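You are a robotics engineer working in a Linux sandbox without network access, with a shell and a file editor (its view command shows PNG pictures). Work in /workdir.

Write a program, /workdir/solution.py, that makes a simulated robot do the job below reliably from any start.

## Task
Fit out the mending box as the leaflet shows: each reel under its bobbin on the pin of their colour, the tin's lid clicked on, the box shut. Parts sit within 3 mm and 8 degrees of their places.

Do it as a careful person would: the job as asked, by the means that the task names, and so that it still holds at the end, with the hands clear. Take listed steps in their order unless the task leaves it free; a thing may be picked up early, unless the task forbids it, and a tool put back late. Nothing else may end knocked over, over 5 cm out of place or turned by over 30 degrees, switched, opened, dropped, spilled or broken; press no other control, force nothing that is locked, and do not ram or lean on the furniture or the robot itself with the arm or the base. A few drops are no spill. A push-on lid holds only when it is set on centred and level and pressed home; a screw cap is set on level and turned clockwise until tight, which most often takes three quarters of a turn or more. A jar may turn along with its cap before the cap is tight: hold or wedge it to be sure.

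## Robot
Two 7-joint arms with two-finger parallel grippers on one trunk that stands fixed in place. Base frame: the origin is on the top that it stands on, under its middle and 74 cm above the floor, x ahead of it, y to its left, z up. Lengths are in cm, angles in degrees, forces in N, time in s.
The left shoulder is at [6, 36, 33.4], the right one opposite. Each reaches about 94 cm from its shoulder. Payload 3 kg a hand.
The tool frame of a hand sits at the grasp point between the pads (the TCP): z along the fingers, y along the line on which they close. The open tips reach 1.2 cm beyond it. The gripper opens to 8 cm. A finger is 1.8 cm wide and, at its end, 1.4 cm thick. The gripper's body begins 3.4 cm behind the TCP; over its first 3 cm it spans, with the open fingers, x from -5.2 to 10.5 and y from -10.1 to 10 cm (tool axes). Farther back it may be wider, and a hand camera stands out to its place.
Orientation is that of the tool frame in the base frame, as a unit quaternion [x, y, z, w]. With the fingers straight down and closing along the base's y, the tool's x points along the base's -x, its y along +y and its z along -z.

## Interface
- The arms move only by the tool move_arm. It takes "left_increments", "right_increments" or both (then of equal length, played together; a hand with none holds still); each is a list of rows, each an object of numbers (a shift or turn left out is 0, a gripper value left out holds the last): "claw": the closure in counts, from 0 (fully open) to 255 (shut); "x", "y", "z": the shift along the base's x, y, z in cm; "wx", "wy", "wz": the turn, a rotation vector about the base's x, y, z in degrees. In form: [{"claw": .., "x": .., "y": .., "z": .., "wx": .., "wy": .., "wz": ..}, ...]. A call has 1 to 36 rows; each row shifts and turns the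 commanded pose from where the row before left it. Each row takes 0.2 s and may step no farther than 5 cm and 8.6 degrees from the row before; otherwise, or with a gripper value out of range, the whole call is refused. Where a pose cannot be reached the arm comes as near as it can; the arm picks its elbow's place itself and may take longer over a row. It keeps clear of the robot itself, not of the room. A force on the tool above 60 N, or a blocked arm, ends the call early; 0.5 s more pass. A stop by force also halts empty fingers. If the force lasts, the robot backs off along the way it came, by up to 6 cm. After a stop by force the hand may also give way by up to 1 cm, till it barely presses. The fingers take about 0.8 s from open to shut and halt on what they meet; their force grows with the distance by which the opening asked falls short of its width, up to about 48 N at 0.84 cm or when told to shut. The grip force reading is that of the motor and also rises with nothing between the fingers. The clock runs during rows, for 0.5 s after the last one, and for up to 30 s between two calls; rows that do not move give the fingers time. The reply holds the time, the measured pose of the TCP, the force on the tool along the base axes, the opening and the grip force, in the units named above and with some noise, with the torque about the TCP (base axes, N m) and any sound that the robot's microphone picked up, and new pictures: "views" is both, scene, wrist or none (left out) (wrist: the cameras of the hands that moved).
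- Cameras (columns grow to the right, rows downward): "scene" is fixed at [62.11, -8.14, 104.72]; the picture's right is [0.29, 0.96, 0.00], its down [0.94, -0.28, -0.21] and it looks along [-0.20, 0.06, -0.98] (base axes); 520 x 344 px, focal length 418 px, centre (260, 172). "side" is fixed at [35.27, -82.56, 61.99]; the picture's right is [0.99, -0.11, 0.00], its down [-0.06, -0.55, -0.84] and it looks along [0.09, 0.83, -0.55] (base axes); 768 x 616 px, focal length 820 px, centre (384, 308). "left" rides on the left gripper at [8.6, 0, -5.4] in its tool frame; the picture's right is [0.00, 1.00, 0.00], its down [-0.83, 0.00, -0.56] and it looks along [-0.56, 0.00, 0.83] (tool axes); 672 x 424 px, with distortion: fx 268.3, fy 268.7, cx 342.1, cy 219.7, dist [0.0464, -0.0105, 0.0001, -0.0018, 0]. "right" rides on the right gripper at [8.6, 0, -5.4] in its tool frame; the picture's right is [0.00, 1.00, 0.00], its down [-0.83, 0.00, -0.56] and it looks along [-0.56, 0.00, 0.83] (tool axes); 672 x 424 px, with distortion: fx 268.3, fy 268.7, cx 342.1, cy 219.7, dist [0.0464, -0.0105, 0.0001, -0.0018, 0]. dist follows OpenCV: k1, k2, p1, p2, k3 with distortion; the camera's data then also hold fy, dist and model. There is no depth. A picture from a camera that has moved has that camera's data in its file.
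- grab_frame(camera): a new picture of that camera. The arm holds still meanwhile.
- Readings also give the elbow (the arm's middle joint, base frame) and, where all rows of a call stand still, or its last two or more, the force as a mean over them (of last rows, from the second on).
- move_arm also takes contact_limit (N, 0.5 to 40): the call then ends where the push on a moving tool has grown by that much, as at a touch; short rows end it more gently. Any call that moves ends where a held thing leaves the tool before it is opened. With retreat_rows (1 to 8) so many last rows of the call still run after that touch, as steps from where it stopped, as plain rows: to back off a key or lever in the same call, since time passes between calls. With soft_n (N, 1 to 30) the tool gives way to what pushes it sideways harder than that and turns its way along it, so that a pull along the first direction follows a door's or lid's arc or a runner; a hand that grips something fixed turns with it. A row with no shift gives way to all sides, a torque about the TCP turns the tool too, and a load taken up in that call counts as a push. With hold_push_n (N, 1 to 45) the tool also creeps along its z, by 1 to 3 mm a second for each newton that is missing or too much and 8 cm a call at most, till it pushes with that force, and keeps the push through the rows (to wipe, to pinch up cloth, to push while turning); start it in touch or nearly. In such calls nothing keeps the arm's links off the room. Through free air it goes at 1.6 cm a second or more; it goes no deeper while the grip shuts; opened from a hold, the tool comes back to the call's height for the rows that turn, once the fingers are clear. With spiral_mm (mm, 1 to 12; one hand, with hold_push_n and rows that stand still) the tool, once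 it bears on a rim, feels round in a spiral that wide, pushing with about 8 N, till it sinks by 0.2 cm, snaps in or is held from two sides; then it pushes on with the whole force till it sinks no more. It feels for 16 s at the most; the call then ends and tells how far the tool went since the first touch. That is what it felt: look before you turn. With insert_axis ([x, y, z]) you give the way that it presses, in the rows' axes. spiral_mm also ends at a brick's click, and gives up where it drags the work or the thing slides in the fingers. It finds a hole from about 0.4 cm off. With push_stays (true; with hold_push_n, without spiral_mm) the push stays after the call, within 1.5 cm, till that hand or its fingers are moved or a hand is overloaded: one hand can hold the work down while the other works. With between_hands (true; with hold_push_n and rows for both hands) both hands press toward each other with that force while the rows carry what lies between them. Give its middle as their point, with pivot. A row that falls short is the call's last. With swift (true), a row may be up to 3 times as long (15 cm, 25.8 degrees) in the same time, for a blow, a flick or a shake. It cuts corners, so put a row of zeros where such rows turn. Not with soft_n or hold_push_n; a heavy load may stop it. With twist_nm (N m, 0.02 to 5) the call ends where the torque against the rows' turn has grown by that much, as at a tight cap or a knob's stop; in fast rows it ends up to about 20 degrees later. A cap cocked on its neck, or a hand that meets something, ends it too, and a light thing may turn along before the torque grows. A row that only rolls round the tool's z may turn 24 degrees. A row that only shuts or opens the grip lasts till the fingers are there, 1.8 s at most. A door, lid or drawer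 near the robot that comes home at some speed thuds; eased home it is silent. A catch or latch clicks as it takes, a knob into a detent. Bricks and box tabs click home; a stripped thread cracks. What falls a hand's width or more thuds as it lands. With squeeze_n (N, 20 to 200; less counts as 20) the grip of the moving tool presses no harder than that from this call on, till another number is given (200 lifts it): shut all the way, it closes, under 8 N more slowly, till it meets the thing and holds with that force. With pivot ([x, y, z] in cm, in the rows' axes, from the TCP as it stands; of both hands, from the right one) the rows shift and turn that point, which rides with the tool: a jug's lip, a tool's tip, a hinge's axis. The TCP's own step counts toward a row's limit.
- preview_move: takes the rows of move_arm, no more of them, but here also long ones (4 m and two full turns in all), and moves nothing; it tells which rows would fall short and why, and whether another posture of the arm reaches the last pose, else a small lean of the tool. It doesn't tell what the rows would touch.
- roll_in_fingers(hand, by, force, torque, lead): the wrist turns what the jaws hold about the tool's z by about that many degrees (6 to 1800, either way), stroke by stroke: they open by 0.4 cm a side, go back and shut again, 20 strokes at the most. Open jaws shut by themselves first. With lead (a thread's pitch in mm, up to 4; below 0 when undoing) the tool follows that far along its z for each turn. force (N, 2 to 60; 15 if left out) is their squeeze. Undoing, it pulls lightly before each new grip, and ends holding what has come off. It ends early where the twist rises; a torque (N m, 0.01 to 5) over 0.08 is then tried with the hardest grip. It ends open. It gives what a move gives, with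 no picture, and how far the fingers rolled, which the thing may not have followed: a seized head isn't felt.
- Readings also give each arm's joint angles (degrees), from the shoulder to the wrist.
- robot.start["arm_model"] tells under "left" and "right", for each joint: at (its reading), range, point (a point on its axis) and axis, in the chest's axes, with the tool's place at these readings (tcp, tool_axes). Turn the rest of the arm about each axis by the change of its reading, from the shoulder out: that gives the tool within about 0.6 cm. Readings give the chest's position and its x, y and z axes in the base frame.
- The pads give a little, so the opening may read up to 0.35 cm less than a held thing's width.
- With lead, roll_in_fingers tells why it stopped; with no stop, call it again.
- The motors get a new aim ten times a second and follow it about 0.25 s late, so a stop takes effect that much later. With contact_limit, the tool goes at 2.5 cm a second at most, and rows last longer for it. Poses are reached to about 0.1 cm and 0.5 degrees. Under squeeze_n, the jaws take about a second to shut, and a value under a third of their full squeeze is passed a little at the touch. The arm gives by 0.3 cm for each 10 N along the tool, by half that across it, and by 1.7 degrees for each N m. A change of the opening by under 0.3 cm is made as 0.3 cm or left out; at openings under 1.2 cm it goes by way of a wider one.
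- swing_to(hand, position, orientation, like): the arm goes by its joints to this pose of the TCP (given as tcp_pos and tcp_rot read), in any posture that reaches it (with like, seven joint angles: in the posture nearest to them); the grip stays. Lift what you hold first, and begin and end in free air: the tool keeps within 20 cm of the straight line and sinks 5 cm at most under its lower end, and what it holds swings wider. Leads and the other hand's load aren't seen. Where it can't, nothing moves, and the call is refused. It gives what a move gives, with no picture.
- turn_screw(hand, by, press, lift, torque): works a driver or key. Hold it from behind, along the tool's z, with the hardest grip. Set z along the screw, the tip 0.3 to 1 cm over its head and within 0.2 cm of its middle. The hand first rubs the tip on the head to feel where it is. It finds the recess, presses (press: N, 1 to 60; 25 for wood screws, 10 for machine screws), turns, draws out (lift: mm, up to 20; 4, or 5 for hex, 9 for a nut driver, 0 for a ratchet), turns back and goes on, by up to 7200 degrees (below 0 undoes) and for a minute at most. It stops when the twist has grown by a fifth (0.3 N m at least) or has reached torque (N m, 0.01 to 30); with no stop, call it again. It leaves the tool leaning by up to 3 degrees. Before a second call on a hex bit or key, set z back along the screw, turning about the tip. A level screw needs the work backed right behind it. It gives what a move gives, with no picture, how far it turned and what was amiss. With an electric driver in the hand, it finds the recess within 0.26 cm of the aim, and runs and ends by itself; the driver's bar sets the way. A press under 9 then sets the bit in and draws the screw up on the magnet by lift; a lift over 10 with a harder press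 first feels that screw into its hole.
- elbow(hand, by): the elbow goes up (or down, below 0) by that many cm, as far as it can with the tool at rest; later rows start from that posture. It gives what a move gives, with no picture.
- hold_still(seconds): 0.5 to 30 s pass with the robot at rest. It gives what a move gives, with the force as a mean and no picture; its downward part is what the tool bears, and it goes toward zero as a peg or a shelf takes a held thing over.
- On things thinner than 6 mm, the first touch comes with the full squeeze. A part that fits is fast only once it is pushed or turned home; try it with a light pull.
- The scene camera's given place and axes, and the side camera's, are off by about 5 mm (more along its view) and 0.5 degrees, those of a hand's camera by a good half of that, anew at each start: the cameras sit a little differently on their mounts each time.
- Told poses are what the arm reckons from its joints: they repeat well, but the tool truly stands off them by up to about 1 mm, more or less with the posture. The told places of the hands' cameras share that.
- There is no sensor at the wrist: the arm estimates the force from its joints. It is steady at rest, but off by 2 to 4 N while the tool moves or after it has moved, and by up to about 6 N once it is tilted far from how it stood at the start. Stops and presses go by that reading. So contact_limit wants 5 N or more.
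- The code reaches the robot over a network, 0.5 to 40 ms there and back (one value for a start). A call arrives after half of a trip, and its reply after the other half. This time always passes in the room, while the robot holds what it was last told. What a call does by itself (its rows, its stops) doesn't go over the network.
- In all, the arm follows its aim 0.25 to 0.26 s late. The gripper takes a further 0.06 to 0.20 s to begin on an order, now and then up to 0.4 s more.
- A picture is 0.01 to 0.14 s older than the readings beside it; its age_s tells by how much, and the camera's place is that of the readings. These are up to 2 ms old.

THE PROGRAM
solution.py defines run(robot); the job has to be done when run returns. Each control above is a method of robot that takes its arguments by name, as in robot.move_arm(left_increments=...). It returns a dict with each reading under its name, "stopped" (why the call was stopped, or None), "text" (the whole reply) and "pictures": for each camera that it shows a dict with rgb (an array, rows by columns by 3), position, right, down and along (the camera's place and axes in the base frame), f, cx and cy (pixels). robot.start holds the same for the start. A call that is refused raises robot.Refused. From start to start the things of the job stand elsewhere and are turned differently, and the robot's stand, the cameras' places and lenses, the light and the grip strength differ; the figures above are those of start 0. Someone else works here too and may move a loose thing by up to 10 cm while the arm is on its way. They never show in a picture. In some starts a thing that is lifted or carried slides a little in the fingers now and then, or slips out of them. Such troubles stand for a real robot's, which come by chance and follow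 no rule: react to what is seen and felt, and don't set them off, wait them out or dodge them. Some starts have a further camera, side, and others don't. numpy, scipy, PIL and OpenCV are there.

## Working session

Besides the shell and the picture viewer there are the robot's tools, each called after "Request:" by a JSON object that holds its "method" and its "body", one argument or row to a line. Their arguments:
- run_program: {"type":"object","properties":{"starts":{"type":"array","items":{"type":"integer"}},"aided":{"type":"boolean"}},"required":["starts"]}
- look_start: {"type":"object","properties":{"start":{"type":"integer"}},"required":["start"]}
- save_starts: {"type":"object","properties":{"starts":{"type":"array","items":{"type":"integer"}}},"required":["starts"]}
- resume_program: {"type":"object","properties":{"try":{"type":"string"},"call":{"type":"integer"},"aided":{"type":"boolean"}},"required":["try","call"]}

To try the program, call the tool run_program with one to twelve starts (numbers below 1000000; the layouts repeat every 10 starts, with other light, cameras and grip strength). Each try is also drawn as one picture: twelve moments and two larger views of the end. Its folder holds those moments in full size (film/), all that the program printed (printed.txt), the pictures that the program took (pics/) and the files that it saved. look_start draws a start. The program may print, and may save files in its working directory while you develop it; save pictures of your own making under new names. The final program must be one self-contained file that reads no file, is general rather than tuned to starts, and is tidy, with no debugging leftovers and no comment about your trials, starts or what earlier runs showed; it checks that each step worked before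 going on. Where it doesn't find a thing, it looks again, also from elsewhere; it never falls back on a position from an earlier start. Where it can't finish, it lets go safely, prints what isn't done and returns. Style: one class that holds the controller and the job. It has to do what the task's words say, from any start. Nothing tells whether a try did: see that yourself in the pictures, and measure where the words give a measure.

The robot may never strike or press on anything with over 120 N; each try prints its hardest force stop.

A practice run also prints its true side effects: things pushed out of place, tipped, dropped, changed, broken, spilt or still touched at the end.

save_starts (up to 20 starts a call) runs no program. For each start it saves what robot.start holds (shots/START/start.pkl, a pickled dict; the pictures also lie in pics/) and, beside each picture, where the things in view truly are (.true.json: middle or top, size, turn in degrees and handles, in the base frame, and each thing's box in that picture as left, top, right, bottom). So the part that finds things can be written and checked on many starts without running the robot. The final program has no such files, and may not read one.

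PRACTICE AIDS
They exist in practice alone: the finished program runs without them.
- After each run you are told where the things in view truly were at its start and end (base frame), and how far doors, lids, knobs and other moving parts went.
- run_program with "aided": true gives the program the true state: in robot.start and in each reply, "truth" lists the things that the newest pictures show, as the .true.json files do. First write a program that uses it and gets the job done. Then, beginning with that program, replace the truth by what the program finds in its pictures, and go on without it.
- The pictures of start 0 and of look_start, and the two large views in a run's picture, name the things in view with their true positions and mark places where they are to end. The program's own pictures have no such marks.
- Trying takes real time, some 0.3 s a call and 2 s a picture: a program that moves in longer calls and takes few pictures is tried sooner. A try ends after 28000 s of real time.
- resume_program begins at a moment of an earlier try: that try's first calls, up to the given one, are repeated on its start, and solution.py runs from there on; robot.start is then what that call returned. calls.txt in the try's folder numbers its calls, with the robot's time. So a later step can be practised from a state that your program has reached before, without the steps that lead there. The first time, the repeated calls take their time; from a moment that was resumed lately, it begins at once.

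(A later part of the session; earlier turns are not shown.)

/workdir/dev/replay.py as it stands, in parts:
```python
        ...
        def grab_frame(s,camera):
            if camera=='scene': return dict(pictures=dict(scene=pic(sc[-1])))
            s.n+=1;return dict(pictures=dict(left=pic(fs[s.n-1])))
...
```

```bash
cd /workdir && sed -n 760,1200p src/d_job.py
```

```text
            return nudged(goal, np.r_[inward * goal[:3, 0] + height * UP, pitch * goal[:3, 1]], corner)

        start = dipped(0.45, LIP_TOP + 0.35, 1.0)
        if not self.lower(start):
            raise RuntimeError("it met something on its way down")
        self.settle(start, 0.07, half)
        stops = [self.aim, dipped(0.45, 2.85, 1.0), dipped(-0.14, 2.85, 1.0), dipped(-0.18, 2.85, 0.5),
                 dipped(-0.22, 2.85, 0), dipped(-0.17, 2.75, 0)]
        poses = [pose for a, b in zip(stops, stops[1:]) for pose in self.path(a, b, 0.25)]
        if not self.follow(poses, contact_limit=14):
            raise RuntimeError("it did not go between the walls")
        for aside, skew in ((0, 0), (0.12, 0), (-0.12, 0), (0, 0.12), (0, -0.12)):
            self.track_box([self.look()])
            goal = self.goal(self.box @ thing.home @ frame(y=aside, yaw=np.degrees(skew / half)), yaw)
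            log("  level", (inverse(goal) @ self.hand)[:3, 3], rotation_vector(inverse(goal) @ self.hand))  #DBG
            goal = goal @ frame(x=(inverse(goal) @ self.hand)[0, 3])
            self.settle(raised(goal, 2.75), 0.08, half)
            if self.push_home(goal, thing.snug) < 1.0:
                return
        raise RuntimeError("it did not go into its guides")

    def insert(self, thing):
        """Seat the held thing straight down on its pin, in its ring or on its rim."""
        self.clicked &= thing.shape is not TIN_LID
        for offset in ((0, 0), (0, 0), (0.15, 0), (-0.15, 0), (0, 0.15), (0, -0.15)):
            yaw = self.hover(thing)
            goal = self.goal(self.box @ thing.home, yaw) @ frame(*offset)
            if self.lower(raised(goal, thing.entry + 0.35)):
                self.see_in_hand(self.look())
                goal = self.goal(self.box @ thing.home, yaw) @ frame(*offset)
                self.settle(raised(goal, thing.entry + 0.3), 0.06, thing.shape.half.max())
                self.push_home(goal, 0 if thing.shape is TIN_LID else thing.snug)
                self.see_in_hand(self.look())
                proud = (inverse(self.box @ thing.home) @ self.pose_of(thing))[2, 3]
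                if proud < (thing.snug if thing.shape is TIN_LID else 0.22):
                    return
            self.move(self.above(self.aim), 1.0)
        raise RuntimeError("it did not go into its place")

    def release(self):
        """Let go of the held thing where it stands, and rise clear of it."""
        thing = self.held
        thing.pose, self.held = self.pose_of(thing), None
        self.open_to(self.width + 0.5)
        self.move(self.above(self.aim), 1.0)

    def plan_set_down(self, thing):
        """The hand's pose that leaves the held thing on a free spot of the mat: upright if it can, else on its side."""
        blocks, plans = self.blocks(but=thing), []
        spots = carry(self.mat, grid(range(-18, 35, 2), range(-18, 3, 2), [0]))
        room = np.minimum(distance_to(spots + 0.5 * UP, blocks), self.inside_mat(spots)).clip(None, 5)
        room -= 0.03 * np.linalg.norm(spots - self.hand[:3, 3], axis=1)
        tipping = np.degrees(np.arctan2(thing.shape.half[0], thing.shape.half[2]))
        for _ in range(4):
            spot, free = spots[room.argmax()], room.max()
            room -= 9 * (np.linalg.norm(spots - spot, axis=1) < 5)
            for yaw, pitch in grid(range(0, 360, 20), span(60, 3)):
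                hand = frame(*spot, yaw, (0, pitch, 0))
                hand = raised(hand, spot[2] - carry(hand @ self.in_hand, thing.shape.edges[:, :3])[:, 2].min())
                tilt = tilt_of(hand @ self.in_hand)
                tilt = min(tilt, 180 - tilt) if thing.two_faced else tilt
                lean = tilt / tipping
                drawback = min(4.4 * lean + 6.4 * lean ** 4, 6 + abs(tilt - 90) / 4, 10 + (180 - tilt) / 6)
                if drawback < 12:
                    merit = self.merit(hand, self.width + 0.5, blocks)
                    plans.append(Record(hand=hand, worth=merit - drawback + free / 2))
        plan = self.best_in_reach(plans)
        log("  set down", (inverse(self.mat) @ plan.hand)[:3, 3], "hand tilt", tilt_of(plan.hand), "thing tilt", tilt_of(plan.hand @ self.in_hand), plan.worth)  #DBG
        return plan.hand

    def set_down(self):
        """Put the held thing on the mat: a divider or the box's lid where it first stood, others on a free spot."""
        thing = self.held
        if thing.board and tilt_of(self.in_hand) > 45:
            self.turn_upright()
        self.move(self.above(self.aim), 1.0)
        self.see_in_hand(self.look())
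        goal = self.best_goal(thing.berth) if thing.shape.symmetry else self.plan_set_down(thing)
        self.bring(goal)
        self.aim = self.hand
        if self.lower(raised(goal, 1.2)):
            self.settle(raised(goal, 1.2), 0.06, thing.shape.half.max())
            self.push_home(goal, 0)
        self.release()
        thing.lost = True

    def press_on(self, thing):
        """Press on the middle of a thing with the shut fingers; the tin's lid harder and harder, till it clicks."""
        blocks, middle = self.blocks(but=thing), carry(thing.pose, (0, 0, thing.shape.height + FINGER_TIP))
        top = max((frame(*middle, yaw_of(self.aim) + turn) for turn in range(0, 360, 30)),
                  key=lambda pose: min(self.merit(pose, 0, blocks), 3))
        self.travel(top)
        self.grip(25)
        if self.lower(raised(top, 0.6)):
            self.settle(raised(top, 0.6), 0.08, 1)
        for force, step in ((22, 0.2), (36, 0.2), (40, 0.35)):
            self.move(raised(self.aim, -1 - force / 20), step, contact_limit=force)
            log("  press", (inverse(top) @ self.hand)[:3, 3], self.reply["left_ft_force"])  #DBG
            if self.clicked or thing.shape is not TIN_LID:
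                return self.move(self.above(self.aim), 1.0)
        raise RuntimeError("it did not click")

    def near_home(self, thing, pose, proud=0.0):
        off = inverse(self.box @ thing.home) @ pose
        askew = abs(wrap(yaw_of(off), 180)) * bool(thing.shape.symmetry)
        rim = np.radians(max(tilt_of(off), askew)) * thing.shape.half.max()
        return np.hypot(*off[:2, 3]) < 0.28 and max(abs(off[2, 3]), rim) < 0.25 + proud and tilt_of(off) < 8

    def is_home(self, views, thing):
        home, blocks = self.box @ thing.home, self.blocks(but=thing)
        slack = (0.3, 0.3, 0.1, 2, 2, 2 * bool(thing.shape.symmetry))
        sighting = judge(views, thing.shape, fit(views, thing.shape, home, slack, blocks), blocks)
        log("  result", sighting.seen, [sighting], home)  #DBG
        return sighting.edges > 0.2 and self.near_home(thing, sighting.pose)

    # ---- the leaflet's steps

    def fetch(self, thing, tried):
        """Get a thing into the fingers the right way up, standing it up first if need be.

        Where it turns out to lie in its place already, gives the views that show that.
        """
        for go in range(7):
            if thing.lost:
                views = self.look_for(thing)
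                self.note_berth(thing)
                if len(tried) % 3 < 2 and self.near_home(thing, thing.pose, thing.snug / 2):
                    tried.append(np.eye(4))
                    return views
                plans = self.grasp_plans(thing, tried)
                if go < 3 and plans and not any(plan.free for plan in plans) and not self.in_a_ring(thing):
                    shift = self.way_out(thing, plans)
                    if shift.any():
                        self.drag(thing, shift)
                        continue
            if self.pick(thing, tried):
                return []
            self.set_down()
        raise RuntimeError("it could not be stood up")

    def fit_in(self, thing, tried):
        """One go at a thing: fetch it, seat it, let go and check it."""
        views = self.fetch(thing, tried)
        if self.held:
            if thing.board:
                self.slot_in(thing)
            else:
                self.insert(thing)
            self.release()
        if not self.clicked if thing.shape is TIN_LID else views and not self.near_home(thing, thing.pose):
            self.press_on(thing)
            views = []
        if not views:
            views = [self.look()]
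            if thing.shape is not BOX_LID:
                self.track_box(views)
        thing.done = self.is_home(views, thing)
        if not thing.done:
            raise RuntimeError("it does not sit in its place")

    def recover(self, thing):
        """After a mishap, empty the hand, doubt where the thing is and make sure of the box."""
        self.aim = self.hand
        if self.held:
            self.set_down()
        self.move(self.above(self.aim), 1.0)
        thing.lost = True
        if not self.track_box(self.look_round(self.box)) and thing.shape is not BOX_LID:
            raise RuntimeError("the box was not found")

    def work_on(self, thing):
        tried = []
        for attempt in range(ATTEMPTS):
            log("==", thing.name, self.reply["clock"])  #DBG
            try:
                if attempt:
                    self.recover(thing)
                if attempt == ATTEMPTS // 2 and thing.shape is not BOX_LID:
                    self.inspect()
                return self.fit_in(thing, tried)
            except (RuntimeError, self.robot.Refused) as trouble:
                print(f"{thing.name}: {trouble}")
                log("TROUBLE", trouble)  #DBG
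        raise RuntimeError(f"the {thing.name} could not be fitted")

    def inspect(self):
        """Look into the box from all round, and fit again what is no longer in its place."""
        views = self.look_round(self.box)
        self.track_box(views)
        for thing in [thing for thing in self.things if thing.done and self.is_gone(views, thing)]:
            thing.done, thing.lost = False, True
            self.work_on(thing)

    def withdraw(self):
        """Empty the hand, by feel if nothing else works, and raise it clear."""
        self.aim = self.hand
        for step in (self.set_down, lambda: self.move(raised(self.aim, -30), 0.5, contact_limit=8), self.release):
            try:
                if self.held:
                    step()
            except (RuntimeError, self.robot.Refused) as trouble:
                print(f"While letting go: {trouble}")
        self.move(raised(self.aim, 12), 2.0, contact_limit=30)

    def run(self):
        *contents, lid = self.things
        try:
            self.get_bearings()
            self.survey()
            for thing in contents:
                self.work_on(thing)
            self.inspect()
            self.work_on(lid)
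        except (RuntimeError, self.robot.Refused) as trouble:
            print(f"Stopped, as {trouble}. Not done: " + ", ".join(t.name for t in self.things if not t.done))
        self.withdraw()


def run(robot):
    MendingBox(robot).run()
```

```bash
cd /workdir && cmp solution.py old/final_candidate4.py && cat > solution.py <<'EOF'
import numpy as np
def show(tag, r):
    print(tag, r["clock"], r["left_tcp_pos"], r["left_ft_force"], r["left_wrist_torque"], r["left_gripper_width"], r.get("heard"), r.get("stopped"))
    for t in r.get("truth") or []:
        if any(k in str(t.get("name")) for k in ("box", "lid", "tin", "pinc")):
            print("    ", {k: v for k, v in t.items() if k in ("name", "middle", "top", "turn")})
def run(robot):
    show("start", robot.start)
    r = robot.hold_still(seconds=0.6); show("still", r)
    for i in range(6):
        r = robot.move_arm(left_increments=[{"z": 1.0}], views="both" if i in (1, 3, 5) else "none")
        show(f"up{i}", r)
EOF
grep -n "inserted\|pushed" runs/02[01]_*/log.txt | awk -F: '{a[$1]=a[$1] "\n" $0} END{for(k in a){n=split(a[k],l,"\n"); print l[n-1]; print l[n]}}' | sort | head -60
```

```text
runs/020_start700/log.txt:355:[v148]   inserted [0.08 0.01 0.24] [-0.1, -1.2, 1.1] 4.38
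runs/020_start700/log.txt:409:[v170]   inserted [-0.05  0.01  0.08] [-1.2, -0.2, -1.5] 2.94
runs/020_start701/log.txt:727:[v317]   inserted [0.06 0.04 0.7 ] [-1.0, -0.8, 0.2] 4.36
runs/020_start701/log.txt:734:[v319]   inserted [0.09 0.01 0.02] [1.2, 1.0, -0.3] 4.36
runs/020_start702/log.txt:349:[v148]   inserted [0.09 0.03 0.06] [-0.2, -1.1, 8.4] 4.39
runs/020_start702/log.txt:387:[v159]   inserted [ 0.03 -0.03  0.02] [0.0, -0.7, 0.7] 2.94
runs/020_start703/log.txt:366:[v157]   inserted [0.04 0.05 0.18] [0.2, 0.5, 1.2] 4.39
runs/020_start703/log.txt:424:[v179]   inserted [ 0.   -0.02  0.06] [-0.3, 1.8, -0.7] 2.95
runs/020_start704/log.txt:419:[v205]   inserted [0.03 0.01 0.21] [-0.3, -0.5, 2.1] 4.40
runs/020_start704/log.txt:457:[v216]   inserted [ 0.02 -0.01  0.05] [-0.5, 3.3, 4.6] 2.92
runs/020_start705/log.txt:414:[v189]   inserted [0.12 0.05 0.14] [0.6, 1.5, 3.6] 4.38
runs/020_start705/log.txt:453:[v200]   inserted [-0.    0.02  0.02] [0.2, 1.9, -0.8] 2.93
runs/020_start706/log.txt:387:[v168]   inserted [0.08 0.08 0.04] [-0.8, 0.5, 2.7] 4.35
runs/020_start706/log.txt:424:[v179]   inserted [ 0.03  0.04 -0.02] [-1.1, 1.2, 2.0] 2.93
runs/020_start707/log.txt:465:[v240]   inserted [ 0.02  0.02 -0.01] [0.9, 0.8, 2.2] 4.10
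runs/020_start707/log.txt:483:[v247]   inserted [ 0.02 -0.07  0.01] [0.5, 0.5, 1.5] 4.29
runs/020_start708/log.txt:268:[v98]   inserted [ 0.03  0.03 -0.03] [0.4, -0.8, 0.9] 2.00
runs/020_start708/log.txt:286:[v105]   inserted [-0.06  0.04 -0.03] [0.1, -0.6, 0.1] 1.80
runs/020_start709/log.txt:416:[v174]   inserted [-0.01 -0.01  0.02] [3.7, 0.8, 0.5] 4.09
runs/020_start709/log.txt:430:[v183]   inserted [ 0.07 -0.03 -0.04] [1.4, 1.7, -0.4] 4.06
runs/021_start710/log.txt:301:[v143]   inserted [ 0.25 -0.03 -0.15] [1.8, 1.4, 1.2] 1.79
runs/021_start710/log.txt:318:[v152]   inserted [-0.04 -0.04 -0.01] [1.3, -1.1, -0.1] 1.80
runs/021_start711/log.txt:373:[v159]   inserted [ 0.08  0.02 -0.05] [-0.6, -2.3, -0.2] 4.29
runs/021_start711/log.txt:390:[v166]   inserted [0.08 0.06 0.22] [-0.9, -2.0, 0.2] 4.38
runs/021_start712/log.txt:219:[v80]   inserted [ 0.    0.03 -0.01] [0.1, -0.5, 1.5] 2.01
runs/021_start712/log.txt:250:[v98]   inserted [0.02 0.03 0.04] [1.8, -0.4, 1.2] 1.83
runs/021_start713/log.txt:395:[v170]   inserted [-0.03  0.01  0.16] [0.8, -1.0, 3.9] 4.38
runs/021_start713/log.txt:433:[v181]   inserted [-0.02  0.02  0.05] [1.5, -1.3, 0.1] 2.93
runs/021_start714/log.txt:214:[v76]   inserted [ 0.05  0.08 -0.08] [-1.5, 1.3, 8.8] 2.03
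runs/021_start714/log.txt:233:[v83]   inserted [-0.04  0.05 -0.07] [-1.8, -0.8, 2.4] 2.03
runs/021_start715/log.txt:447:[v202]   inserted [0.06 0.06 0.18] [-1.6, 0.0, 1.3] 4.35
runs/021_start715/log.txt:488:[v213]   inserted [0.03 0.01 0.03] [-2.3, 1.2, 0.6] 2.93
runs/021_start716/log.txt:483:[v264]   inserted [0.02 0.05 1.42] [-1.3, -0.2, -0.7] 1.81
runs/021_start716/log.txt:491:[v266]   inserted [ 0.01 -0.01  0.01] [0.1, -0.9, 1.1] 1.81
runs/021_start717/log.txt:207:[v73]   inserted [ 0.01  0.04 -0.07] [-1.8, 0.9, 5.0] 2.05
runs/021_start717/log.txt:225:[v80]   inserted [ 0.04  0.   -0.03] [-1.0, -1.4, 0.0] 2.00
```

Request:
{"method": "resume_program", "body": {
  "try": "025_start69",
  "call": 354,
  "aided": true
}}

```text
start 69: the program ran to its end; ended at 556 s after 7 calls; force stops 0; side effects: mb lid is still touched; picture: runs/026_start69/film.png
truly, at the start (base frame, cm): long divider middle [49.3, -5.3, 1.5], turned 41.0 degrees; short divider middle [47.4, -14.2, 1.5], turned 41.0 degrees; short divider middle [61.4, -2.2, 1.5], turned 41.0 degrees; red cotton reel middle [59.0, 28.6, 1.8], turned 41.0 degrees; red wound bobbin middle [58.6, 20.4, 0.6], turned 41.0 degrees; yellow cotton reel middle [50.3, 21.2, 1.8], turned 41.0 degrees; yellow wound bobbin middle [67.2, 27.8, 0.6], turned 41.0 degrees; green cotton reel middle [63.3, 32.3, 1.8], turned 41.0 degrees; green wound bobbin middle [54.2, 16.7, 0.6], turned 41.0 degrees; blue cotton reel middle [54.7, 24.9, 1.8], turned 41.0 degrees; blue wound bobbin middle [62.9, 24.1, 0.6], turned 41.0 degrees; pincushion middle [70.9, 21.7, 1.7], turned 41.0 degrees; round tape measure middle [59.5, 12.0, 0.9], turned 41.0 degrees; thread wax cake middle [75.8, 16.0, 0.9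], turned 41.0 degrees; button tin middle [65.2, 16.9, 1.1], turned 41.0 degrees; thimble middle [66.3, 7.9, 1.1], turned 41.0 degrees
truly, at the end (base frame, cm): long divider middle [40.6, 4.8, 2.0], turned 40.0 degrees; short divider middle [43.7, 7.3, 2.0], turned 130.0 degrees; short divider middle [37.5, 2.2, 2.0], turned 130.0 degrees; red cotton reel middle [30.6, 1.4, 2.3], turned -7.0 degrees; red wound bobbin middle [30.5, 1.4, 4.7], turned -14.0 degrees; yellow cotton reel middle [33.3, 3.7, 2.3], turned 90.0 degrees; yellow wound bobbin middle [33.3, 3.7, 4.7], turned 5.0 degrees; green cotton reel middle [43.0, 11.7, 2.3], turned -43.0 degrees; green wound bobbin middle [43.0, 11.7, 4.7], turned -14.0 degrees; blue cotton reel middle [45.7, 14.1, 2.3], turned 66.0 degrees; blue wound bobbin middle [45.7, 14.0, 4.7], turned -60.0 degrees; pincushion middle [37.1, -3.6, 2.6], turned 128.0 degrees; round tape measure middle [49.3, 6.9, 1.4], turned -34.0 degrees; thread wax cake middle [39.5, 8.7, 1.4], turned -1.0 degrees; button tin middle [43.3, 0.2, 2.1], turned 38.0 degrees; thimble middle [36.8, 6.5, 1.6], turned -32.0 degrees
start 550.2 [40.57, 4.76, 7.99] [1.5, -2.0, -2.9] [0.33, -0.05, -0.04] 3.0 None None
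     {'name': 'pincushion'}
     {'name': 'button tin'}
still 551.4 [40.52, 4.78, 8.03] [1.7, -0.2, -1.4] [0.05, -0.14, -0.11] 3.0 None None
     {'name': 'pincushion'}
     {'name': 'button tin'}
up0 552.2 [40.5, 4.83, 8.98] [-0.7, -1.6, -3.2] [0.16, -0.19, -0.24] 3.0 None None
     {'name': 'pincushion'}
     {'name': 'button tin'}
up1 553.0 [40.46, 4.82, 9.99] [0.3, 1.2, -0.9] [-0.17, -0.11, -0.18] 3.0 None None
     {'name': 'pincushion'}
     {'name': 'button tin'}
up2 553.7 [40.46, 4.84, 11.0] [0.6, 0.9, -3.2] [-0.1, -0.07, -0.2] 3.0 None None
     {'name': 'pincushion'}
     {'name': 'button tin'}
up3 554.4 [40.47, 4.86, 11.99] [0.0, 1.4, -2.7] [-0.18, 0.03, -0.15] 3.0 None None
     {'name': 'pincushion'}
     {'name': 'button tin'}
up4 555.1 [40.48, 4.8, 12.92] [0.2, -0.6, -2.4] [0.08, 0.17, -0.26] 3.0 None None
     {'name': 'pincushion'}
     {'name': 'button tin'}
up5 555.9 [40.45, 4.83, 13.97] [0.6, -0.1, -1.6] [-0.01, 0.18, -0.11] 3.0 None None
     {'name': 'pincushion'}
     {'name': 'button tin'}
```

```bash
cd /workdir && cat > solution.py <<'EOF'
def run(robot):
    r = robot.start
    print(r["clock"], r["left_tcp_pos"], r["left_tcp_rot"], r["left_ft_force"], r["left_wrist_torque"], r["left_gripper_width"], r.get("heard"), r.get("stopped"))
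    robot.grab_frame(camera="scene")
    robot.grab_frame(camera="left")
    try:
        robot.grab_frame(camera="side")
    except Exception as e:
        print(e)
EOF
sed -n 255,336p runs/025_start69/calls.txt | tr '\n' ';'
```

```text
255 400.1 s grab_frame;256 403.2 s move_arm;257 403.2 s grab_frame;258 405.2 s move_arm;259 405.2 s grab_frame;260 406.5 s move_arm;261 413.8 s move_arm;262 413.8 s grab_frame;263 416.8 s move_arm;264 416.8 s grab_frame;265 417.8 s move_arm;266 418.5 s move_arm;267 419.2 s move_arm;268 421.3 s move_arm;269 421.3 s grab_frame;270 422.6 s move_arm;271 424.4 s move_arm;272 424.4 s grab_frame;273 426.2 s preview_move;274 432.2 s move_arm;275 432.2 s grab_frame;276 435.5 s move_arm;277 435.5 s grab_frame;278 437.6 s move_arm;279 437.6 s grab_frame;280 438.8 s move_arm;281 442.9 s move_arm;282 442.9 s grab_frame;283 445.9 s move_arm;284 445.9 s grab_frame;285 446.8 s move_arm;286 449.1 s move_arm;287 449.1 s grab_frame;288 450.5 s move_arm;289 452.2 s move_arm;290 452.2 s grab_frame;291 454.6 s preview_move;292 456.9 s move_arm;293 456.9 s grab_frame;294 460.0 s move_arm;295 460.0 s grab_frame;296 462.1 s move_arm;297 462.1 s grab_frame;298 463.3 s move_arm;299 466.2 s move_arm;300 466.2 s grab_frame;301 469.3 s move_arm;302 469.3 s grab_frame;303 471.9 s move_arm;304 471.9 s grab_frame;305 473.3 s move_arm;306 474.8 s move_arm;307 474.8 s grab_frame;308 476.2 s preview_move;309 478.7 s move_arm;310 478.7 s grab_frame;311 482.2 s move_arm;312 482.2 s grab_frame;313 484.2 s move_arm;314 484.2 s grab_frame;315 485.5 s move_arm;316 489.7 s move_arm;317 489.7 s grab_frame;318 492.1 s move_arm;319 492.1 s grab_frame;320 493.0 s move_arm;321 495.3 s move_arm;322 495.3 s grab_frame;323 496.6 s move_arm;324 497.9 s move_arm;325 498.9 s move_arm;326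 501.8 s move_arm;327 503.5 s move_arm;328 506.0 s move_arm;329 508.4 s move_arm;330 509.6 s move_arm;331 509.6 s grab_frame;332 513.9 s move_arm;333 513.9 s grab_frame;334 517.1 s move_arm;335 517.1 s grab_frame;336 520.3 s move_arm;
```

Request:
{"method": "resume_program", "body": {
  "try": "025_start69",
  "call": 339,
  "aided": true
}}

```text
start 69: the program ran to its end; ended at 524 s after 3 calls; force stops 0; side effects: none; picture: runs/027_start69/film.png
truly, at the start (base frame, cm): long divider middle [49.3, -5.3, 1.5], turned 41.0 degrees; short divider middle [47.4, -14.2, 1.5], turned 41.0 degrees; short divider middle [61.4, -2.2, 1.5], turned 41.0 degrees; red cotton reel middle [59.0, 28.6, 1.8], turned 41.0 degrees; red wound bobbin middle [58.6, 20.4, 0.6], turned 41.0 degrees; yellow cotton reel middle [50.3, 21.2, 1.8], turned 41.0 degrees; yellow wound bobbin middle [67.2, 27.8, 0.6], turned 41.0 degrees; green cotton reel middle [63.3, 32.3, 1.8], turned 41.0 degrees; green wound bobbin middle [54.2, 16.7, 0.6], turned 41.0 degrees; blue cotton reel middle [54.7, 24.9, 1.8], turned 41.0 degrees; blue wound bobbin middle [62.9, 24.1, 0.6], turned 41.0 degrees; pincushion middle [70.9, 21.7, 1.7], turned 41.0 degrees; round tape measure middle [59.5, 12.0, 0.9], turned 41.0 degrees; thread wax cake middle [75.8, 16.0, 0.9], turned 41.0 degrees; button tin middle [65.2, 16.9, 1.1], turned 41.0 degrees; thimble middle [66.3, 7.9, 1.1], turned 41.0 degrees
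truly, at the end (base frame, cm): long divider middle [40.6, 4.7, 2.0], turned 40.0 degrees; short divider middle [43.6, 7.4, 2.0], turned 131.0 degrees; short divider middle [37.6, 2.2, 2.0], turned 130.0 degrees; red cotton reel middle [30.6, 1.3, 2.3], turned -33.0 degrees; red wound bobbin middle [30.6, 1.3, 4.7], turned -31.0 degrees; yellow cotton reel middle [33.3, 3.7, 2.3], turned 93.0 degrees; yellow wound bobbin middle [33.4, 3.6, 4.7], turned -15.0 degrees; green cotton reel middle [42.9, 11.8, 2.3], turned -51.0 degrees; green wound bobbin middle [42.9, 11.8, 4.7], turned -30.0 degrees; blue cotton reel middle [45.7, 14.2, 2.3], turned 93.0 degrees; blue wound bobbin middle [45.6, 14.2, 4.7], turned -31.0 degrees; pincushion middle [36.9, -3.4, 2.2], turned -171.0 degrees; round tape measure middle [49.3, 7.1, 1.4], turned 12.0 degrees; thread wax cake middle [39.4, 8.8, 1.4], turned -40.0 degrees; button tin middle [43.0, 1.9, 1.6], turned 18.0 degrees; thimble middle [36.7, 6.5, 1.6], turned -14.0 degrees
523.5 [40.5, 4.77, 12.99] [-0.407, 0.914, 0.0, -0.001] [1.1, 0.7, 0.9] [-0.08, 0.17, -0.13] 7.96 None None
```

Request:
{"method": "resume_program", "body": {
  "try": "025_start69",
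  "call": 351,
  "aided": true
}}

```text
start 69: the program ran to its end; ended at 547 s after 3 calls; force stops 0; side effects: mb lid is still touched; picture: runs/028_start69/film.png
truly, at the start (base frame, cm): long divider middle [49.3, -5.3, 1.5], turned 41.0 degrees; short divider middle [47.4, -14.2, 1.5], turned 41.0 degrees; short divider middle [61.4, -2.2, 1.5], turned 41.0 degrees; red cotton reel middle [59.0, 28.6, 1.8], turned 41.0 degrees; red wound bobbin middle [58.6, 20.4, 0.6], turned 41.0 degrees; yellow cotton reel middle [50.3, 21.2, 1.8], turned 41.0 degrees; yellow wound bobbin middle [67.2, 27.8, 0.6], turned 41.0 degrees; green cotton reel middle [63.3, 32.3, 1.8], turned 41.0 degrees; green wound bobbin middle [54.2, 16.7, 0.6], turned 41.0 degrees; blue cotton reel middle [54.7, 24.9, 1.8], turned 41.0 degrees; blue wound bobbin middle [62.9, 24.1, 0.6], turned 41.0 degrees; pincushion middle [70.9, 21.7, 1.7], turned 41.0 degrees; round tape measure middle [59.5, 12.0, 0.9], turned 41.0 degrees; thread wax cake middle [75.8, 16.0, 0.9], turned 41.0 degrees; button tin middle [65.2, 16.9, 1.1], turned 41.0 degrees; thimble middle [66.3, 7.9, 1.1], turned 41.0 degrees
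truly, at the end (base frame, cm): wooden box lid middle [40.6, 4.7, 7.1], turned -139.0 degrees; mending box middle [40.6, 4.8, 2.7], turned 40.0 degrees; black work board middle [44.8, 0.0, 0.0], turned 41.0 degrees; mending box leaflet middle [20.4, 23.4, 12.3], turned 44.0 degrees
546.9 [40.5, 4.75, 9.09] [0.416, 0.91, 0.002, 0.002] [-0.7, 0.2, -1.5] [0.08, -0.06, 0.0] 2.93 None None
```

```bash
cd /workdir && ls runs/025_start69/ runs/028_start69/pics; cat > solution.py <<'EOF'
def show(tag, r):
    print(tag, r["clock"], r["left_tcp_pos"], r["left_tcp_rot"], r["left_ft_force"], r["left_wrist_torque"], r["left_gripper_width"], r.get("heard"), r.get("stopped"))
    for t in r.get("truth") or []:
        if any(k in str(t.get("name")) for k in ("mending box", "lid", "tin", "pinc")) and "leaflet" not in t["name"]:
            print("    ", {k: v for k, v in t.items() if "box" not in k and "size" not in k})
def run(robot):
    show("start", robot.start)
    r = robot.move_arm(left_increments=[{"z": 0.5}] * 16, views="scene")
    show("up", r)
EOF
```

```text
runs/025_start69/:
calls.txt
film
film.png
pics
printed.txt
solution.py

runs/028_start69/pics:
392_left.json
392_left.png
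393_scene.json
393_scene.png
394_left.json
394_left.png
395_side.json
395_side.png
```

Request:
{"method": "resume_program", "body": {
  "try": "025_start69",
  "call": 352,
  "aided": true
}}

```text
start 69: the program ran to its end; ended at 552 s after 1 calls; force stops 0; side effects: mb lid is still touched; picture: runs/029_start69/film.png
truly, at the start (base frame, cm): long divider middle [49.3, -5.3, 1.5], turned 41.0 degrees; short divider middle [47.4, -14.2, 1.5], turned 41.0 degrees; short divider middle [61.4, -2.2, 1.5], turned 41.0 degrees; red cotton reel middle [59.0, 28.6, 1.8], turned 41.0 degrees; red wound bobbin middle [58.6, 20.4, 0.6], turned 41.0 degrees; yellow cotton reel middle [50.3, 21.2, 1.8], turned 41.0 degrees; yellow wound bobbin middle [67.2, 27.8, 0.6], turned 41.0 degrees; green cotton reel middle [63.3, 32.3, 1.8], turned 41.0 degrees; green wound bobbin middle [54.2, 16.7, 0.6], turned 41.0 degrees; blue cotton reel middle [54.7, 24.9, 1.8], turned 41.0 degrees; blue wound bobbin middle [62.9, 24.1, 0.6], turned 41.0 degrees; pincushion middle [70.9, 21.7, 1.7], turned 41.0 degrees; round tape measure middle [59.5, 12.0, 0.9], turned 41.0 degrees; thread wax cake middle [75.8, 16.0, 0.9], turned 41.0 degrees; button tin middle [65.2, 16.9, 1.1], turned 41.0 degrees; thimble middle [66.3, 7.9, 1.1], turned 41.0 degrees
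truly, at the end (base frame, cm): wooden box lid middle [40.5, 4.8, 15.0], turned -140.0 degrees; mending box middle [40.6, 4.8, 2.7], turned 40.0 degrees; black work board middle [44.8, 0.0, 0.0], turned 41.0 degrees; mending box leaflet middle [20.4, 23.4, 12.3], turned 44.0 degrees
start 547.9 [40.58, 4.84, 8.93] [0.419, 0.908, -0.002, 0.001] [-0.4, 1.8, -1.8] [-0.12, -0.11, -0.02] 2.93 None None
     {'name': 'wooden box lid', 'centre': [40.6, 4.8, 6.9], 'yaw': -140.0, 'tilt': 0, 'foot_top_z': [4.1, 9.8]}
     {'name': 'mending box', 'centre': [40.6, 4.8, 2.7], 'yaw': 40.0, 'tilt': 0, 'foot_top_z': [0.0, 5.4]}
up 551.6 [40.51, 4.84, 16.93] [0.419, 0.908, -0.001, 0.001] [-0.2, 1.2, -1.9] [-0.13, -0.16, -0.29] 2.93 None None
     {'name': 'wooden box lid', 'centre': [40.5, 4.8, 15.0], 'yaw': -140.0, 'tilt': 0, 'foot_top_z': [12.1, 17.8]}
     {'name': 'mending box', 'centre': [40.6, 4.8, 2.7], 'yaw': 40.0, 'tilt': 0, 'foot_top_z': [0.0, 5.4]}
```

```bash
cd /workdir && cat > solution.py <<'EOF'
def show(tag, r):
    print(tag, r["clock"], r["left_tcp_pos"], r["left_tcp_rot"], r["left_ft_force"], r["left_wrist_torque"], r["left_gripper_width"], r.get("heard"), r.get("stopped"))
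    for t in r.get("truth") or []:
        if any(k in str(t.get("name")) for k in ("mending box", "lid", "tin", "pinc")) and "leaflet" not in t["name"]:
            print("    ", {k: v for k, v in t.items() if "box" not in k and "size" not in k})
def run(robot):
    r = robot.move_arm(left_increments=[{"z": 0.5}] * 16 + [{"x": 1.2, "y": -1.4}] * 12, views="scene")
    show("up", r)
EOF
```

```text
(no output)
```

Request:
{"method": "resume_program", "body": {
  "try": "025_start69",
  "call": 352,
  "aided": true
}}

```text
start 69: the program ran to its end; ended at 554 s after 1 calls; force stops 0; side effects: mb lid is still touched; picture: runs/030_start69/film.png
truly, at the start (base frame, cm): long divider middle [49.3, -5.3, 1.5], turned 41.0 degrees; short divider middle [47.4, -14.2, 1.5], turned 41.0 degrees; short divider middle [61.4, -2.2, 1.5], turned 41.0 degrees; red cotton reel middle [59.0, 28.6, 1.8], turned 41.0 degrees; red wound bobbin middle [58.6, 20.4, 0.6], turned 41.0 degrees; yellow cotton reel middle [50.3, 21.2, 1.8], turned 41.0 degrees; yellow wound bobbin middle [67.2, 27.8, 0.6], turned 41.0 degrees; green cotton reel middle [63.3, 32.3, 1.8], turned 41.0 degrees; green wound bobbin middle [54.2, 16.7, 0.6], turned 41.0 degrees; blue cotton reel middle [54.7, 24.9, 1.8], turned 41.0 degrees; blue wound bobbin middle [62.9, 24.1, 0.6], turned 41.0 degrees; pincushion middle [70.9, 21.7, 1.7], turned 41.0 degrees; round tape measure middle [59.5, 12.0, 0.9], turned 41.0 degrees; thread wax cake middle [75.8, 16.0, 0.9], turned 41.0 degrees; button tin middle [65.2, 16.9, 1.1], turned 41.0 degrees; thimble middle [66.3, 7.9, 1.1], turned 41.0 degrees
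truly, at the end (base frame, cm): long divider middle [40.6, 4.7, 2.0], turned 40.0 degrees; short divider middle [43.6, 7.4, 2.0], turned 131.0 degrees; short divider middle [37.6, 2.2, 2.0], turned 130.0 degrees; yellow cotton reel middle [33.3, 3.7, 2.3], turned 93.0 degrees; yellow wound bobbin middle [33.4, 3.6, 4.7], turned -15.0 degrees; green cotton reel middle [42.9, 11.8, 2.3], turned -51.0 degrees; green wound bobbin middle [42.9, 11.8, 4.7], turned -30.0 degrees; blue cotton reel middle [45.7, 14.2, 2.3], turned 93.0 degrees; blue wound bobbin middle [45.6, 14.2, 4.7], turned -31.0 degrees; round tape measure middle [49.3, 7.1, 1.4], turned 12.0 degrees; thread wax cake middle [39.4, 8.8, 1.4], turned -40.0 degrees; thimble middle [36.7, 6.5, 1.6], turned -14.0 degrees; wooden box lid middle [54.9, -12.0, 14.9], turned -140.0 degrees; black work board middle [44.8, 0.0, 0.0], turned 41.0 degrees; mending box middle [40.6, 4.8, 2.7], turned 40.0 degrees
up 554.0 [54.92, -11.97, 16.9] [0.419, 0.908, -0.001, 0.001] [0.0, 0.3, -1.7] [-0.07, -0.05, -0.08] 2.93 None None
     {'name': 'wooden box lid', 'centre': [54.9, -12.0, 14.9], 'yaw': -140.0, 'tilt': 0, 'foot_top_z': [12.1, 17.8]}
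     {'name': 'mending box', 'centre': [40.6, 4.8, 2.7], 'yaw': 40.0, 'tilt': 0, 'foot_top_z': [0.0, 5.4]}
```

View /workdir/runs/028_start69/pics/395_side.png

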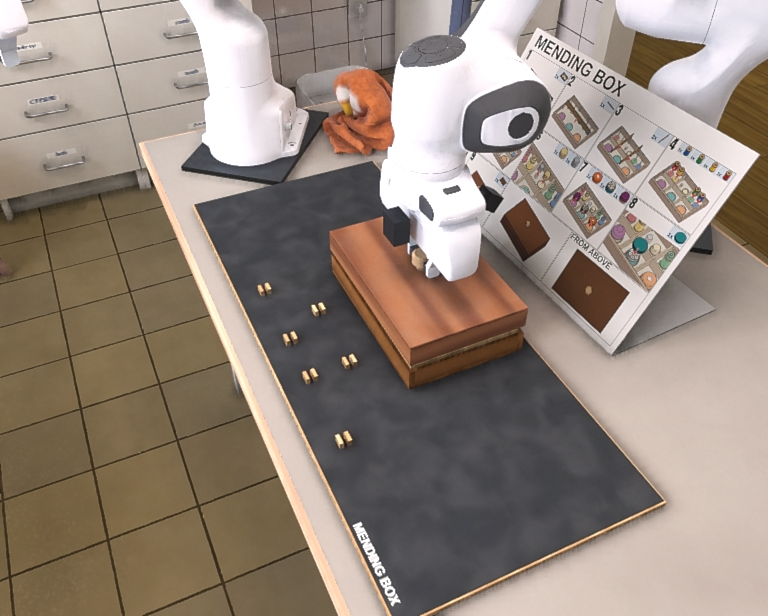

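```bash
cd /workdir && cat > solution.py <<'EOF'
def show(tag, r):
    print(tag, r["clock"], r["left_tcp_pos"], r["left_tcp_rot"], r["left_ft_force"], r["left_wrist_torque"], r["left_gripper_width"], r.get("heard"), r.get("stopped"))
    for t in r.get("truth") or []:
        if any(k in str(t.get("name")) for k in ("mending box", "lid", "tin", "pinc")) and "leaflet" not in t["name"]:
            print("    ", {k: v for k, v in t.items() if "box" not in k and "size" not in k})
def run(robot):
    print(robot.start["text"])
    r = robot.move_arm(left_increments=[{"z": 0.0}], views="scene")
    show("still", r)
    r = robot.move_arm(left_increments=[{"claw": 120}, {"z": 0.0}, {"z": 0.0}])
    r = robot.move_arm(left_increments=[{"z": 1.0}] * 10, views="scene")
    show("up", r)
EOF
```

```text
(no output)
```

Request:
{"method": "resume_program", "body": {
  "try": "025_start69",
  "call": 353,
  "aided": true
}}

```text
start 69: the program ran to its end; ended at 555 s after 3 calls; force stops 0; side effects: none; picture: runs/031_start69/film.png
truly, at the start (base frame, cm): long divider middle [49.3, -5.3, 1.5], turned 41.0 degrees; short divider middle [47.4, -14.2, 1.5], turned 41.0 degrees; short divider middle [61.4, -2.2, 1.5], turned 41.0 degrees; red cotton reel middle [59.0, 28.6, 1.8], turned 41.0 degrees; red wound bobbin middle [58.6, 20.4, 0.6], turned 41.0 degrees; yellow cotton reel middle [50.3, 21.2, 1.8], turned 41.0 degrees; yellow wound bobbin middle [67.2, 27.8, 0.6], turned 41.0 degrees; green cotton reel middle [63.3, 32.3, 1.8], turned 41.0 degrees; green wound bobbin middle [54.2, 16.7, 0.6], turned 41.0 degrees; blue cotton reel middle [54.7, 24.9, 1.8], turned 41.0 degrees; blue wound bobbin middle [62.9, 24.1, 0.6], turned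 41.0 degrees; pincushion middle [70.9, 21.7, 1.7], turned 41.0 degrees; round tape measure middle [59.5, 12.0, 0.9], turned 41.0 degrees; thread wax cake middle [75.8, 16.0, 0.9], turned 41.0 degrees; button tin middle [65.2, 16.9, 1.1], turned 41.0 degrees; thimble middle [66.3, 7.9, 1.1], turned 41.0 degrees
truly, at the end (base frame, cm): wooden box lid middle [40.6, 4.7, 6.0], turned -140.0 degrees; mending box middle [40.6, 4.7, 2.7], turned 40.0 degrees; black work board middle [44.8, 0.0, 0.0], turned 41.0 degrees; mending box leaflet middle [20.4, 23.4, 12.3], turned 44.0 degrees
clock: 550.2
left_tcp_pos: [40.59, 4.76, 7.99]
left_tcp_rot: [0.418, 0.908, -0.001, 0.002]
left_ft_force: [1.6, -1.9, -2.9]
left_wrist_torque: [0.32, -0.03, -0.04]
left_gripper_width: 3.0
left_grasp_force: 48.9
left_joint angles: [6.3, 18.9, 31.8, 142.6, -25.8, 23.0, 11.2]
left_elbow: [22.28, 29.79, 60.98]
right_tcp_pos: [45.05, -48.02, 34.02]
right_tcp_rot: [0.259, 0.966, -0.002, 0.0]
right_ft_force: [0.9, -0.3, 0.2]
right_wrist_torque: [0.05, 0.19, 0.03]
right_gripper_width: 8.0
right_grasp_force: 0.0
right_joint angles: [-1.1, -25.5, -14.7, 142.7, -7.3, 62.3, 18.9]
right_elbow: [-0.4, -38.0, 65.41]
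left joints allow a turn about the tool's z of: [250.0, -170.0]
chest position: [-0.0, -0.01, 33.4]
chest axes: [[1.0, 0.0, 0.0], [0.0, 1.0, 0.0], [0.0, 0.0, 1.0]]
stopped in row 8 (left hand): the force on the tool changed by as much as was asked; the commanded pose now lies on the row's line, as far along as the tool got
still 550.9 [40.54, 4.79, 8.01] [0.419, 0.908, 0.0, 0.004] [1.8, -1.2, -1.7] [0.23, -0.12, -0.07] 3.0 None None
     {'name': 'wooden box lid', 'centre': [40.5, 4.8, 6.4], 'yaw': -140.0, 'tilt': 1, 'foot_top_z': [3.4, 9.3]}
     {'name': 'mending box', 'centre': [40.6, 4.7, 2.7], 'yaw': 40.0, 'tilt': 0, 'foot_top_z': [0.0, 5.4]}
up 554.8 [40.44, 4.82, 17.93] [0.414, 0.91, -0.002, 0.003] [1.9, -0.4, -0.6] [0.13, 0.21, -0.24] 4.2 None None
     {'name': 'wooden box lid', 'centre': [40.6, 4.7, 6.0], 'yaw': -140.0, 'tilt': 0, 'foot_top_z': [3.2, 8.8]}
     {'name': 'mending box', 'centre': [40.6, 4.7, 2.7], 'yaw': 40.0, 'tilt': 0, 'foot_top_z': [0.0, 5.4]}
```

```bash
cd /workdir && grep -n "BOX_LID" src/b_shapes.py src/c_vision.py | head; sed -n '/^def kit/,/^$/p' src/b_shapes.py; sed -n '/^BOX = /,/^def kit/p' src/b_shapes.py | head -80; cat > solution.py <<'EOF'
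import numpy as np
def show(tag, r):
    out = [tag, r["left_tcp_pos"], r["left_ft_force"], r["left_gripper_width"], r.get("heard"), (r.get("stopped") or "")[:18]]
    for t in r.get("truth") or []:
        if t["name"] in ("mending box", "wooden box lid") and "centre" in t:
            out += [t["name"][-3:], t["centre"], t["tilt"]]
    print(*out)
def run(robot):
    rng = np.random.default_rng(1)
    p0 = np.array(robot.start["left_tcp_pos"])
    for k in range(40):
        off = np.r_[rng.uniform(-0.06, 0.06, 2), 0] * (k > 0)
        if k:
            for _ in range(2):
                d = p0 + off - r["left_tcp_pos"]
                r = robot.move_arm(left_increments=[dict(x=d[0] / 2, y=d[1] / 2, z=d[2] / 2)] * 2)
        r = robot.move_arm(left_increments=[{"z": -0.2}] * 3 + [{"z": -0.12}] * 5, contact_limit=8, views="scene")
        show(f"{k} {off[:2].round(2)}", r)
    r = robot.move_arm(left_increments=[{"z": 0.5}] * 16 + [{"x": 1.5, "y": -1.8}] * 12, views="scene")
EOF
```

```text
src/b_shapes.py:171:BOX_LID = lid_shape()
src/b_shapes.py:260:    if thing.shape is BOX_LID:
src/b_shapes.py:295:        thing("box's lid", BOX_LID, frame(z=WALL_TOP), (0, 0, 4.75), 3.0, LIP_TOP - WALL_TOP, 0.45)]
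def kit():
    """The things to fit, in the leaflet's order.

BOX = box_shape()
BOX_LID = lid_shape()
DIVIDER_FEET = [brick(x, y, 0, 0.8, 0.7, 0.25) for x in (-5.5, 5.5) for y in (-0.5, 0.5)]
THIMBLE = turned("steel", [(0, 0, 0, "shade"), (0.78, 0, 1, ""), (0.92, 0, 1, "steel"), (0.97, 0.65, 1, "steel"),
                           (0.93, 1.6, 1, "steel"), (0.86, 2.01, 1, "steel"), (0, 2.3, 0, "")], [(0, 2.05, 0.92)])
WAX = turned("cream", [(0, 0, 0, "cream pale"), (1.1, 0, 1, ""), (1.25, 0.13, 1, "cream pale"), (1.25, 1.61, 1, ""),
                       (1.07, 1.8, 1, "cream pale"), (0, 1.8, 0, "")], [(0.1, 1.65, 1.25), (0, 1.8, 1.07)])
CUSHION = turned("purple", [(0, 0, 0, "wood"), (2.0, 0, 0, ""), (2.11, 0.08, 1, "wood"), (2.09, 1.41, 1, ""),
                            (2.15, 1.85, 0, "purple"), (2.08, 2.3, 0, "purple"), (1.85, 2.8, 0, "purple"),
                            (1.15, 3.3, 0, "purple"), (0, 3.5, 0, "")], [(0, 2.2, 2.12), (0, 2.8, 1.8), (0, 3.3, 1.1)])
TIN = turned("teal", [(0, 0, 0, "teal"), (2.0, 0, 0, ""), (2.1, 0.12, 1, "teal"), (2.1, 1.65, 1, ""),
                      (1.95, 1.66, 0, ""), (1.95, 2.23, 1, ""), (1.81, 2.31, 1, ""), (1.45, 2.35, 0, "pale"),
                      (0.95, 2.35, 0, ""), (0.55, 2.35, 1, "pale"), (0.25, 2.35, 0, "")],
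             [(0, 1.65, 2.1), (0, 2.25, 1.95)])
TAPE = turned("orange", [(0, 0, 0, "orange"), (2.0, 0, 1, ""), (2.2, 0.22, 1, "orange"), (2.2, 1.62, 1, ""),
                         (2.0, 1.81, 1, "orange"), (0.7, 1.83, 1, "pale"), (0, 1.83, 0, "")],
              [(0.2, 1.65, 2.2), (0, 1.8, 2.0)])
TIN_LID = turned("teal", [(0, 0, 0, "teal"), (1.98, 0, 1, ""), (2.28, 0, 1, "teal"), (2.28, 0.85, 0, ""),
                          (2.18, 1.02, 1, "teal"), (0, 1.02, 0, "")], [(0, 0.95, 2.28)])


# The hand's frame is at the grasp point, z up the fingers, x the way that its camera looks.
FINGER_TIP = 1.2


def finger_blocks(width):
    blocks = []
    for side in (-1, 1):
        shank = brick(0, 0, -1.3, 1.3, 1.15, 0.5)
        shank.pose = frame(0, side * (width / 2 + 1.6), 1.6, lean=(-36 * side, 0, 0))
        blocks += [brick(0, side * (width / 2 + 0.7), -FINGER_TIP, 0.8, 1.2, 0.7), shank]
    return blocks


def finger_points(width):
    """Points on the outsides of the fingers."""
    profile = [(0, -1.2), (0.45, -1.2), (0.9, -1.2), (1.35, -1.2), (1.38, -0.7), (1.4, -0.2), (1.45, 0.2),
               (1.55, 0.6), (1.75, 1.0), (2.0, 1.4), (2.2, 1.8), (2.45, 2.2), (2.6, 2.8), (2.65, 3.4)]
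    return np.array([(x, side * (width / 2 + y), z) for y, z in profile for side in (-1, 1) for x in span(0.95, 0.5)])


PALM_POINTS = np.vstack([grid(span(2.4, 0.6), span(10, 0.6), [3.4]), grid([3, 4, 5.2], span(2.4, 0.8), [4]),
                         grid([-3.2, 3.2], span(10.4, 2), [6, 10]),
                         grid([-10.5, -9.2, -8, -6.8], span(2.2, 1.1), [4.2]), grid([-12.2], span(2.2, 1.1), [7, 9]),
                         grid([-5, 5], [-5, 5], [16, 22, 28])])
# The lines between the black pads and the white fingers, with the hand fully open.
PAD_LINES = np.vstack([straight(a, b, step=0.1) for y in (-4.77, 4.77) for a, b in
                       (((-1.139, y, 0.5), (-1.139, y, -0.6)), ((-1.0, y, 0.669), (0.7, y, 0.669)))])


def make_grip(pose, width, drawback, squared=None):
    """The hand's pose in a thing's frame, before and after the pads square the thing.

    A grip whose drawback is under 1 lets the thing go straight into the box.
    """
    return Record(pose=pose, squared=pose if squared is None else squared, width=width, drawback=drawback)


def board_grips(thing):
    """Grips on a divider's faces, from above or below, and across its width; anywhere from its middle to an end."""
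    x, _, z = thing.grip
    grips, end = [], 1.3 - thing.shape.half[0]
    for yaw, place in grid([0, 180], [x, x + 2, *np.linspace(x, end, 4)[1:]]):
        at, drawback = frame(z=1.5, yaw=yaw) @ frame(place), 0.8 * np.sqrt(abs(place - x))
        for flip, roll in grid([0, 180], span(45, 15)):
            squared = at @ frame(lean=(flip, 0, 0)) @ frame(z=z - 1.5)
            pose = squared @ frame(z=-0.6, lean=(roll, 0, 0)) @ frame(z=0.6)
            grips.append(make_grip(pose, thing.width, drawback + abs(roll) / 14 + flip / 90, squared))
        for side, roll, bite in grid([-90, 90], span(24, 3), [0.3, 0.55, 0.9]):
            lift = frame(z=FINGER_TIP + 0.2 - 1.5 * np.sin(np.radians(abs(roll))) - bite)
            pose, squared = (at @ frame(lean=(side + share * roll, 0, 0)) @ lift for share in (1, abs(roll) > 8))
            grips.append(make_grip(pose, 3.0, 4.5 + drawback / 2 + abs(roll) / 10 - 2.5 * bite, squared))
    return grips


def round_grips(thing):
    """Grips on a round thing: from above, aslant if it does not stand upright, and by its two ends."""
    shape, yaws = thing.shape, range(0, 360, 9)
    grips = [make_grip(frame(z=thing.grip[2] + lift, yaw=yaw) @ frame(aside), thing.width, 3 * (lift + abs(aside)))
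             for yaw, lift, aside in grid(yaws, [0, 0.3, 0.5], [0, -0.45, 0.45])]
```

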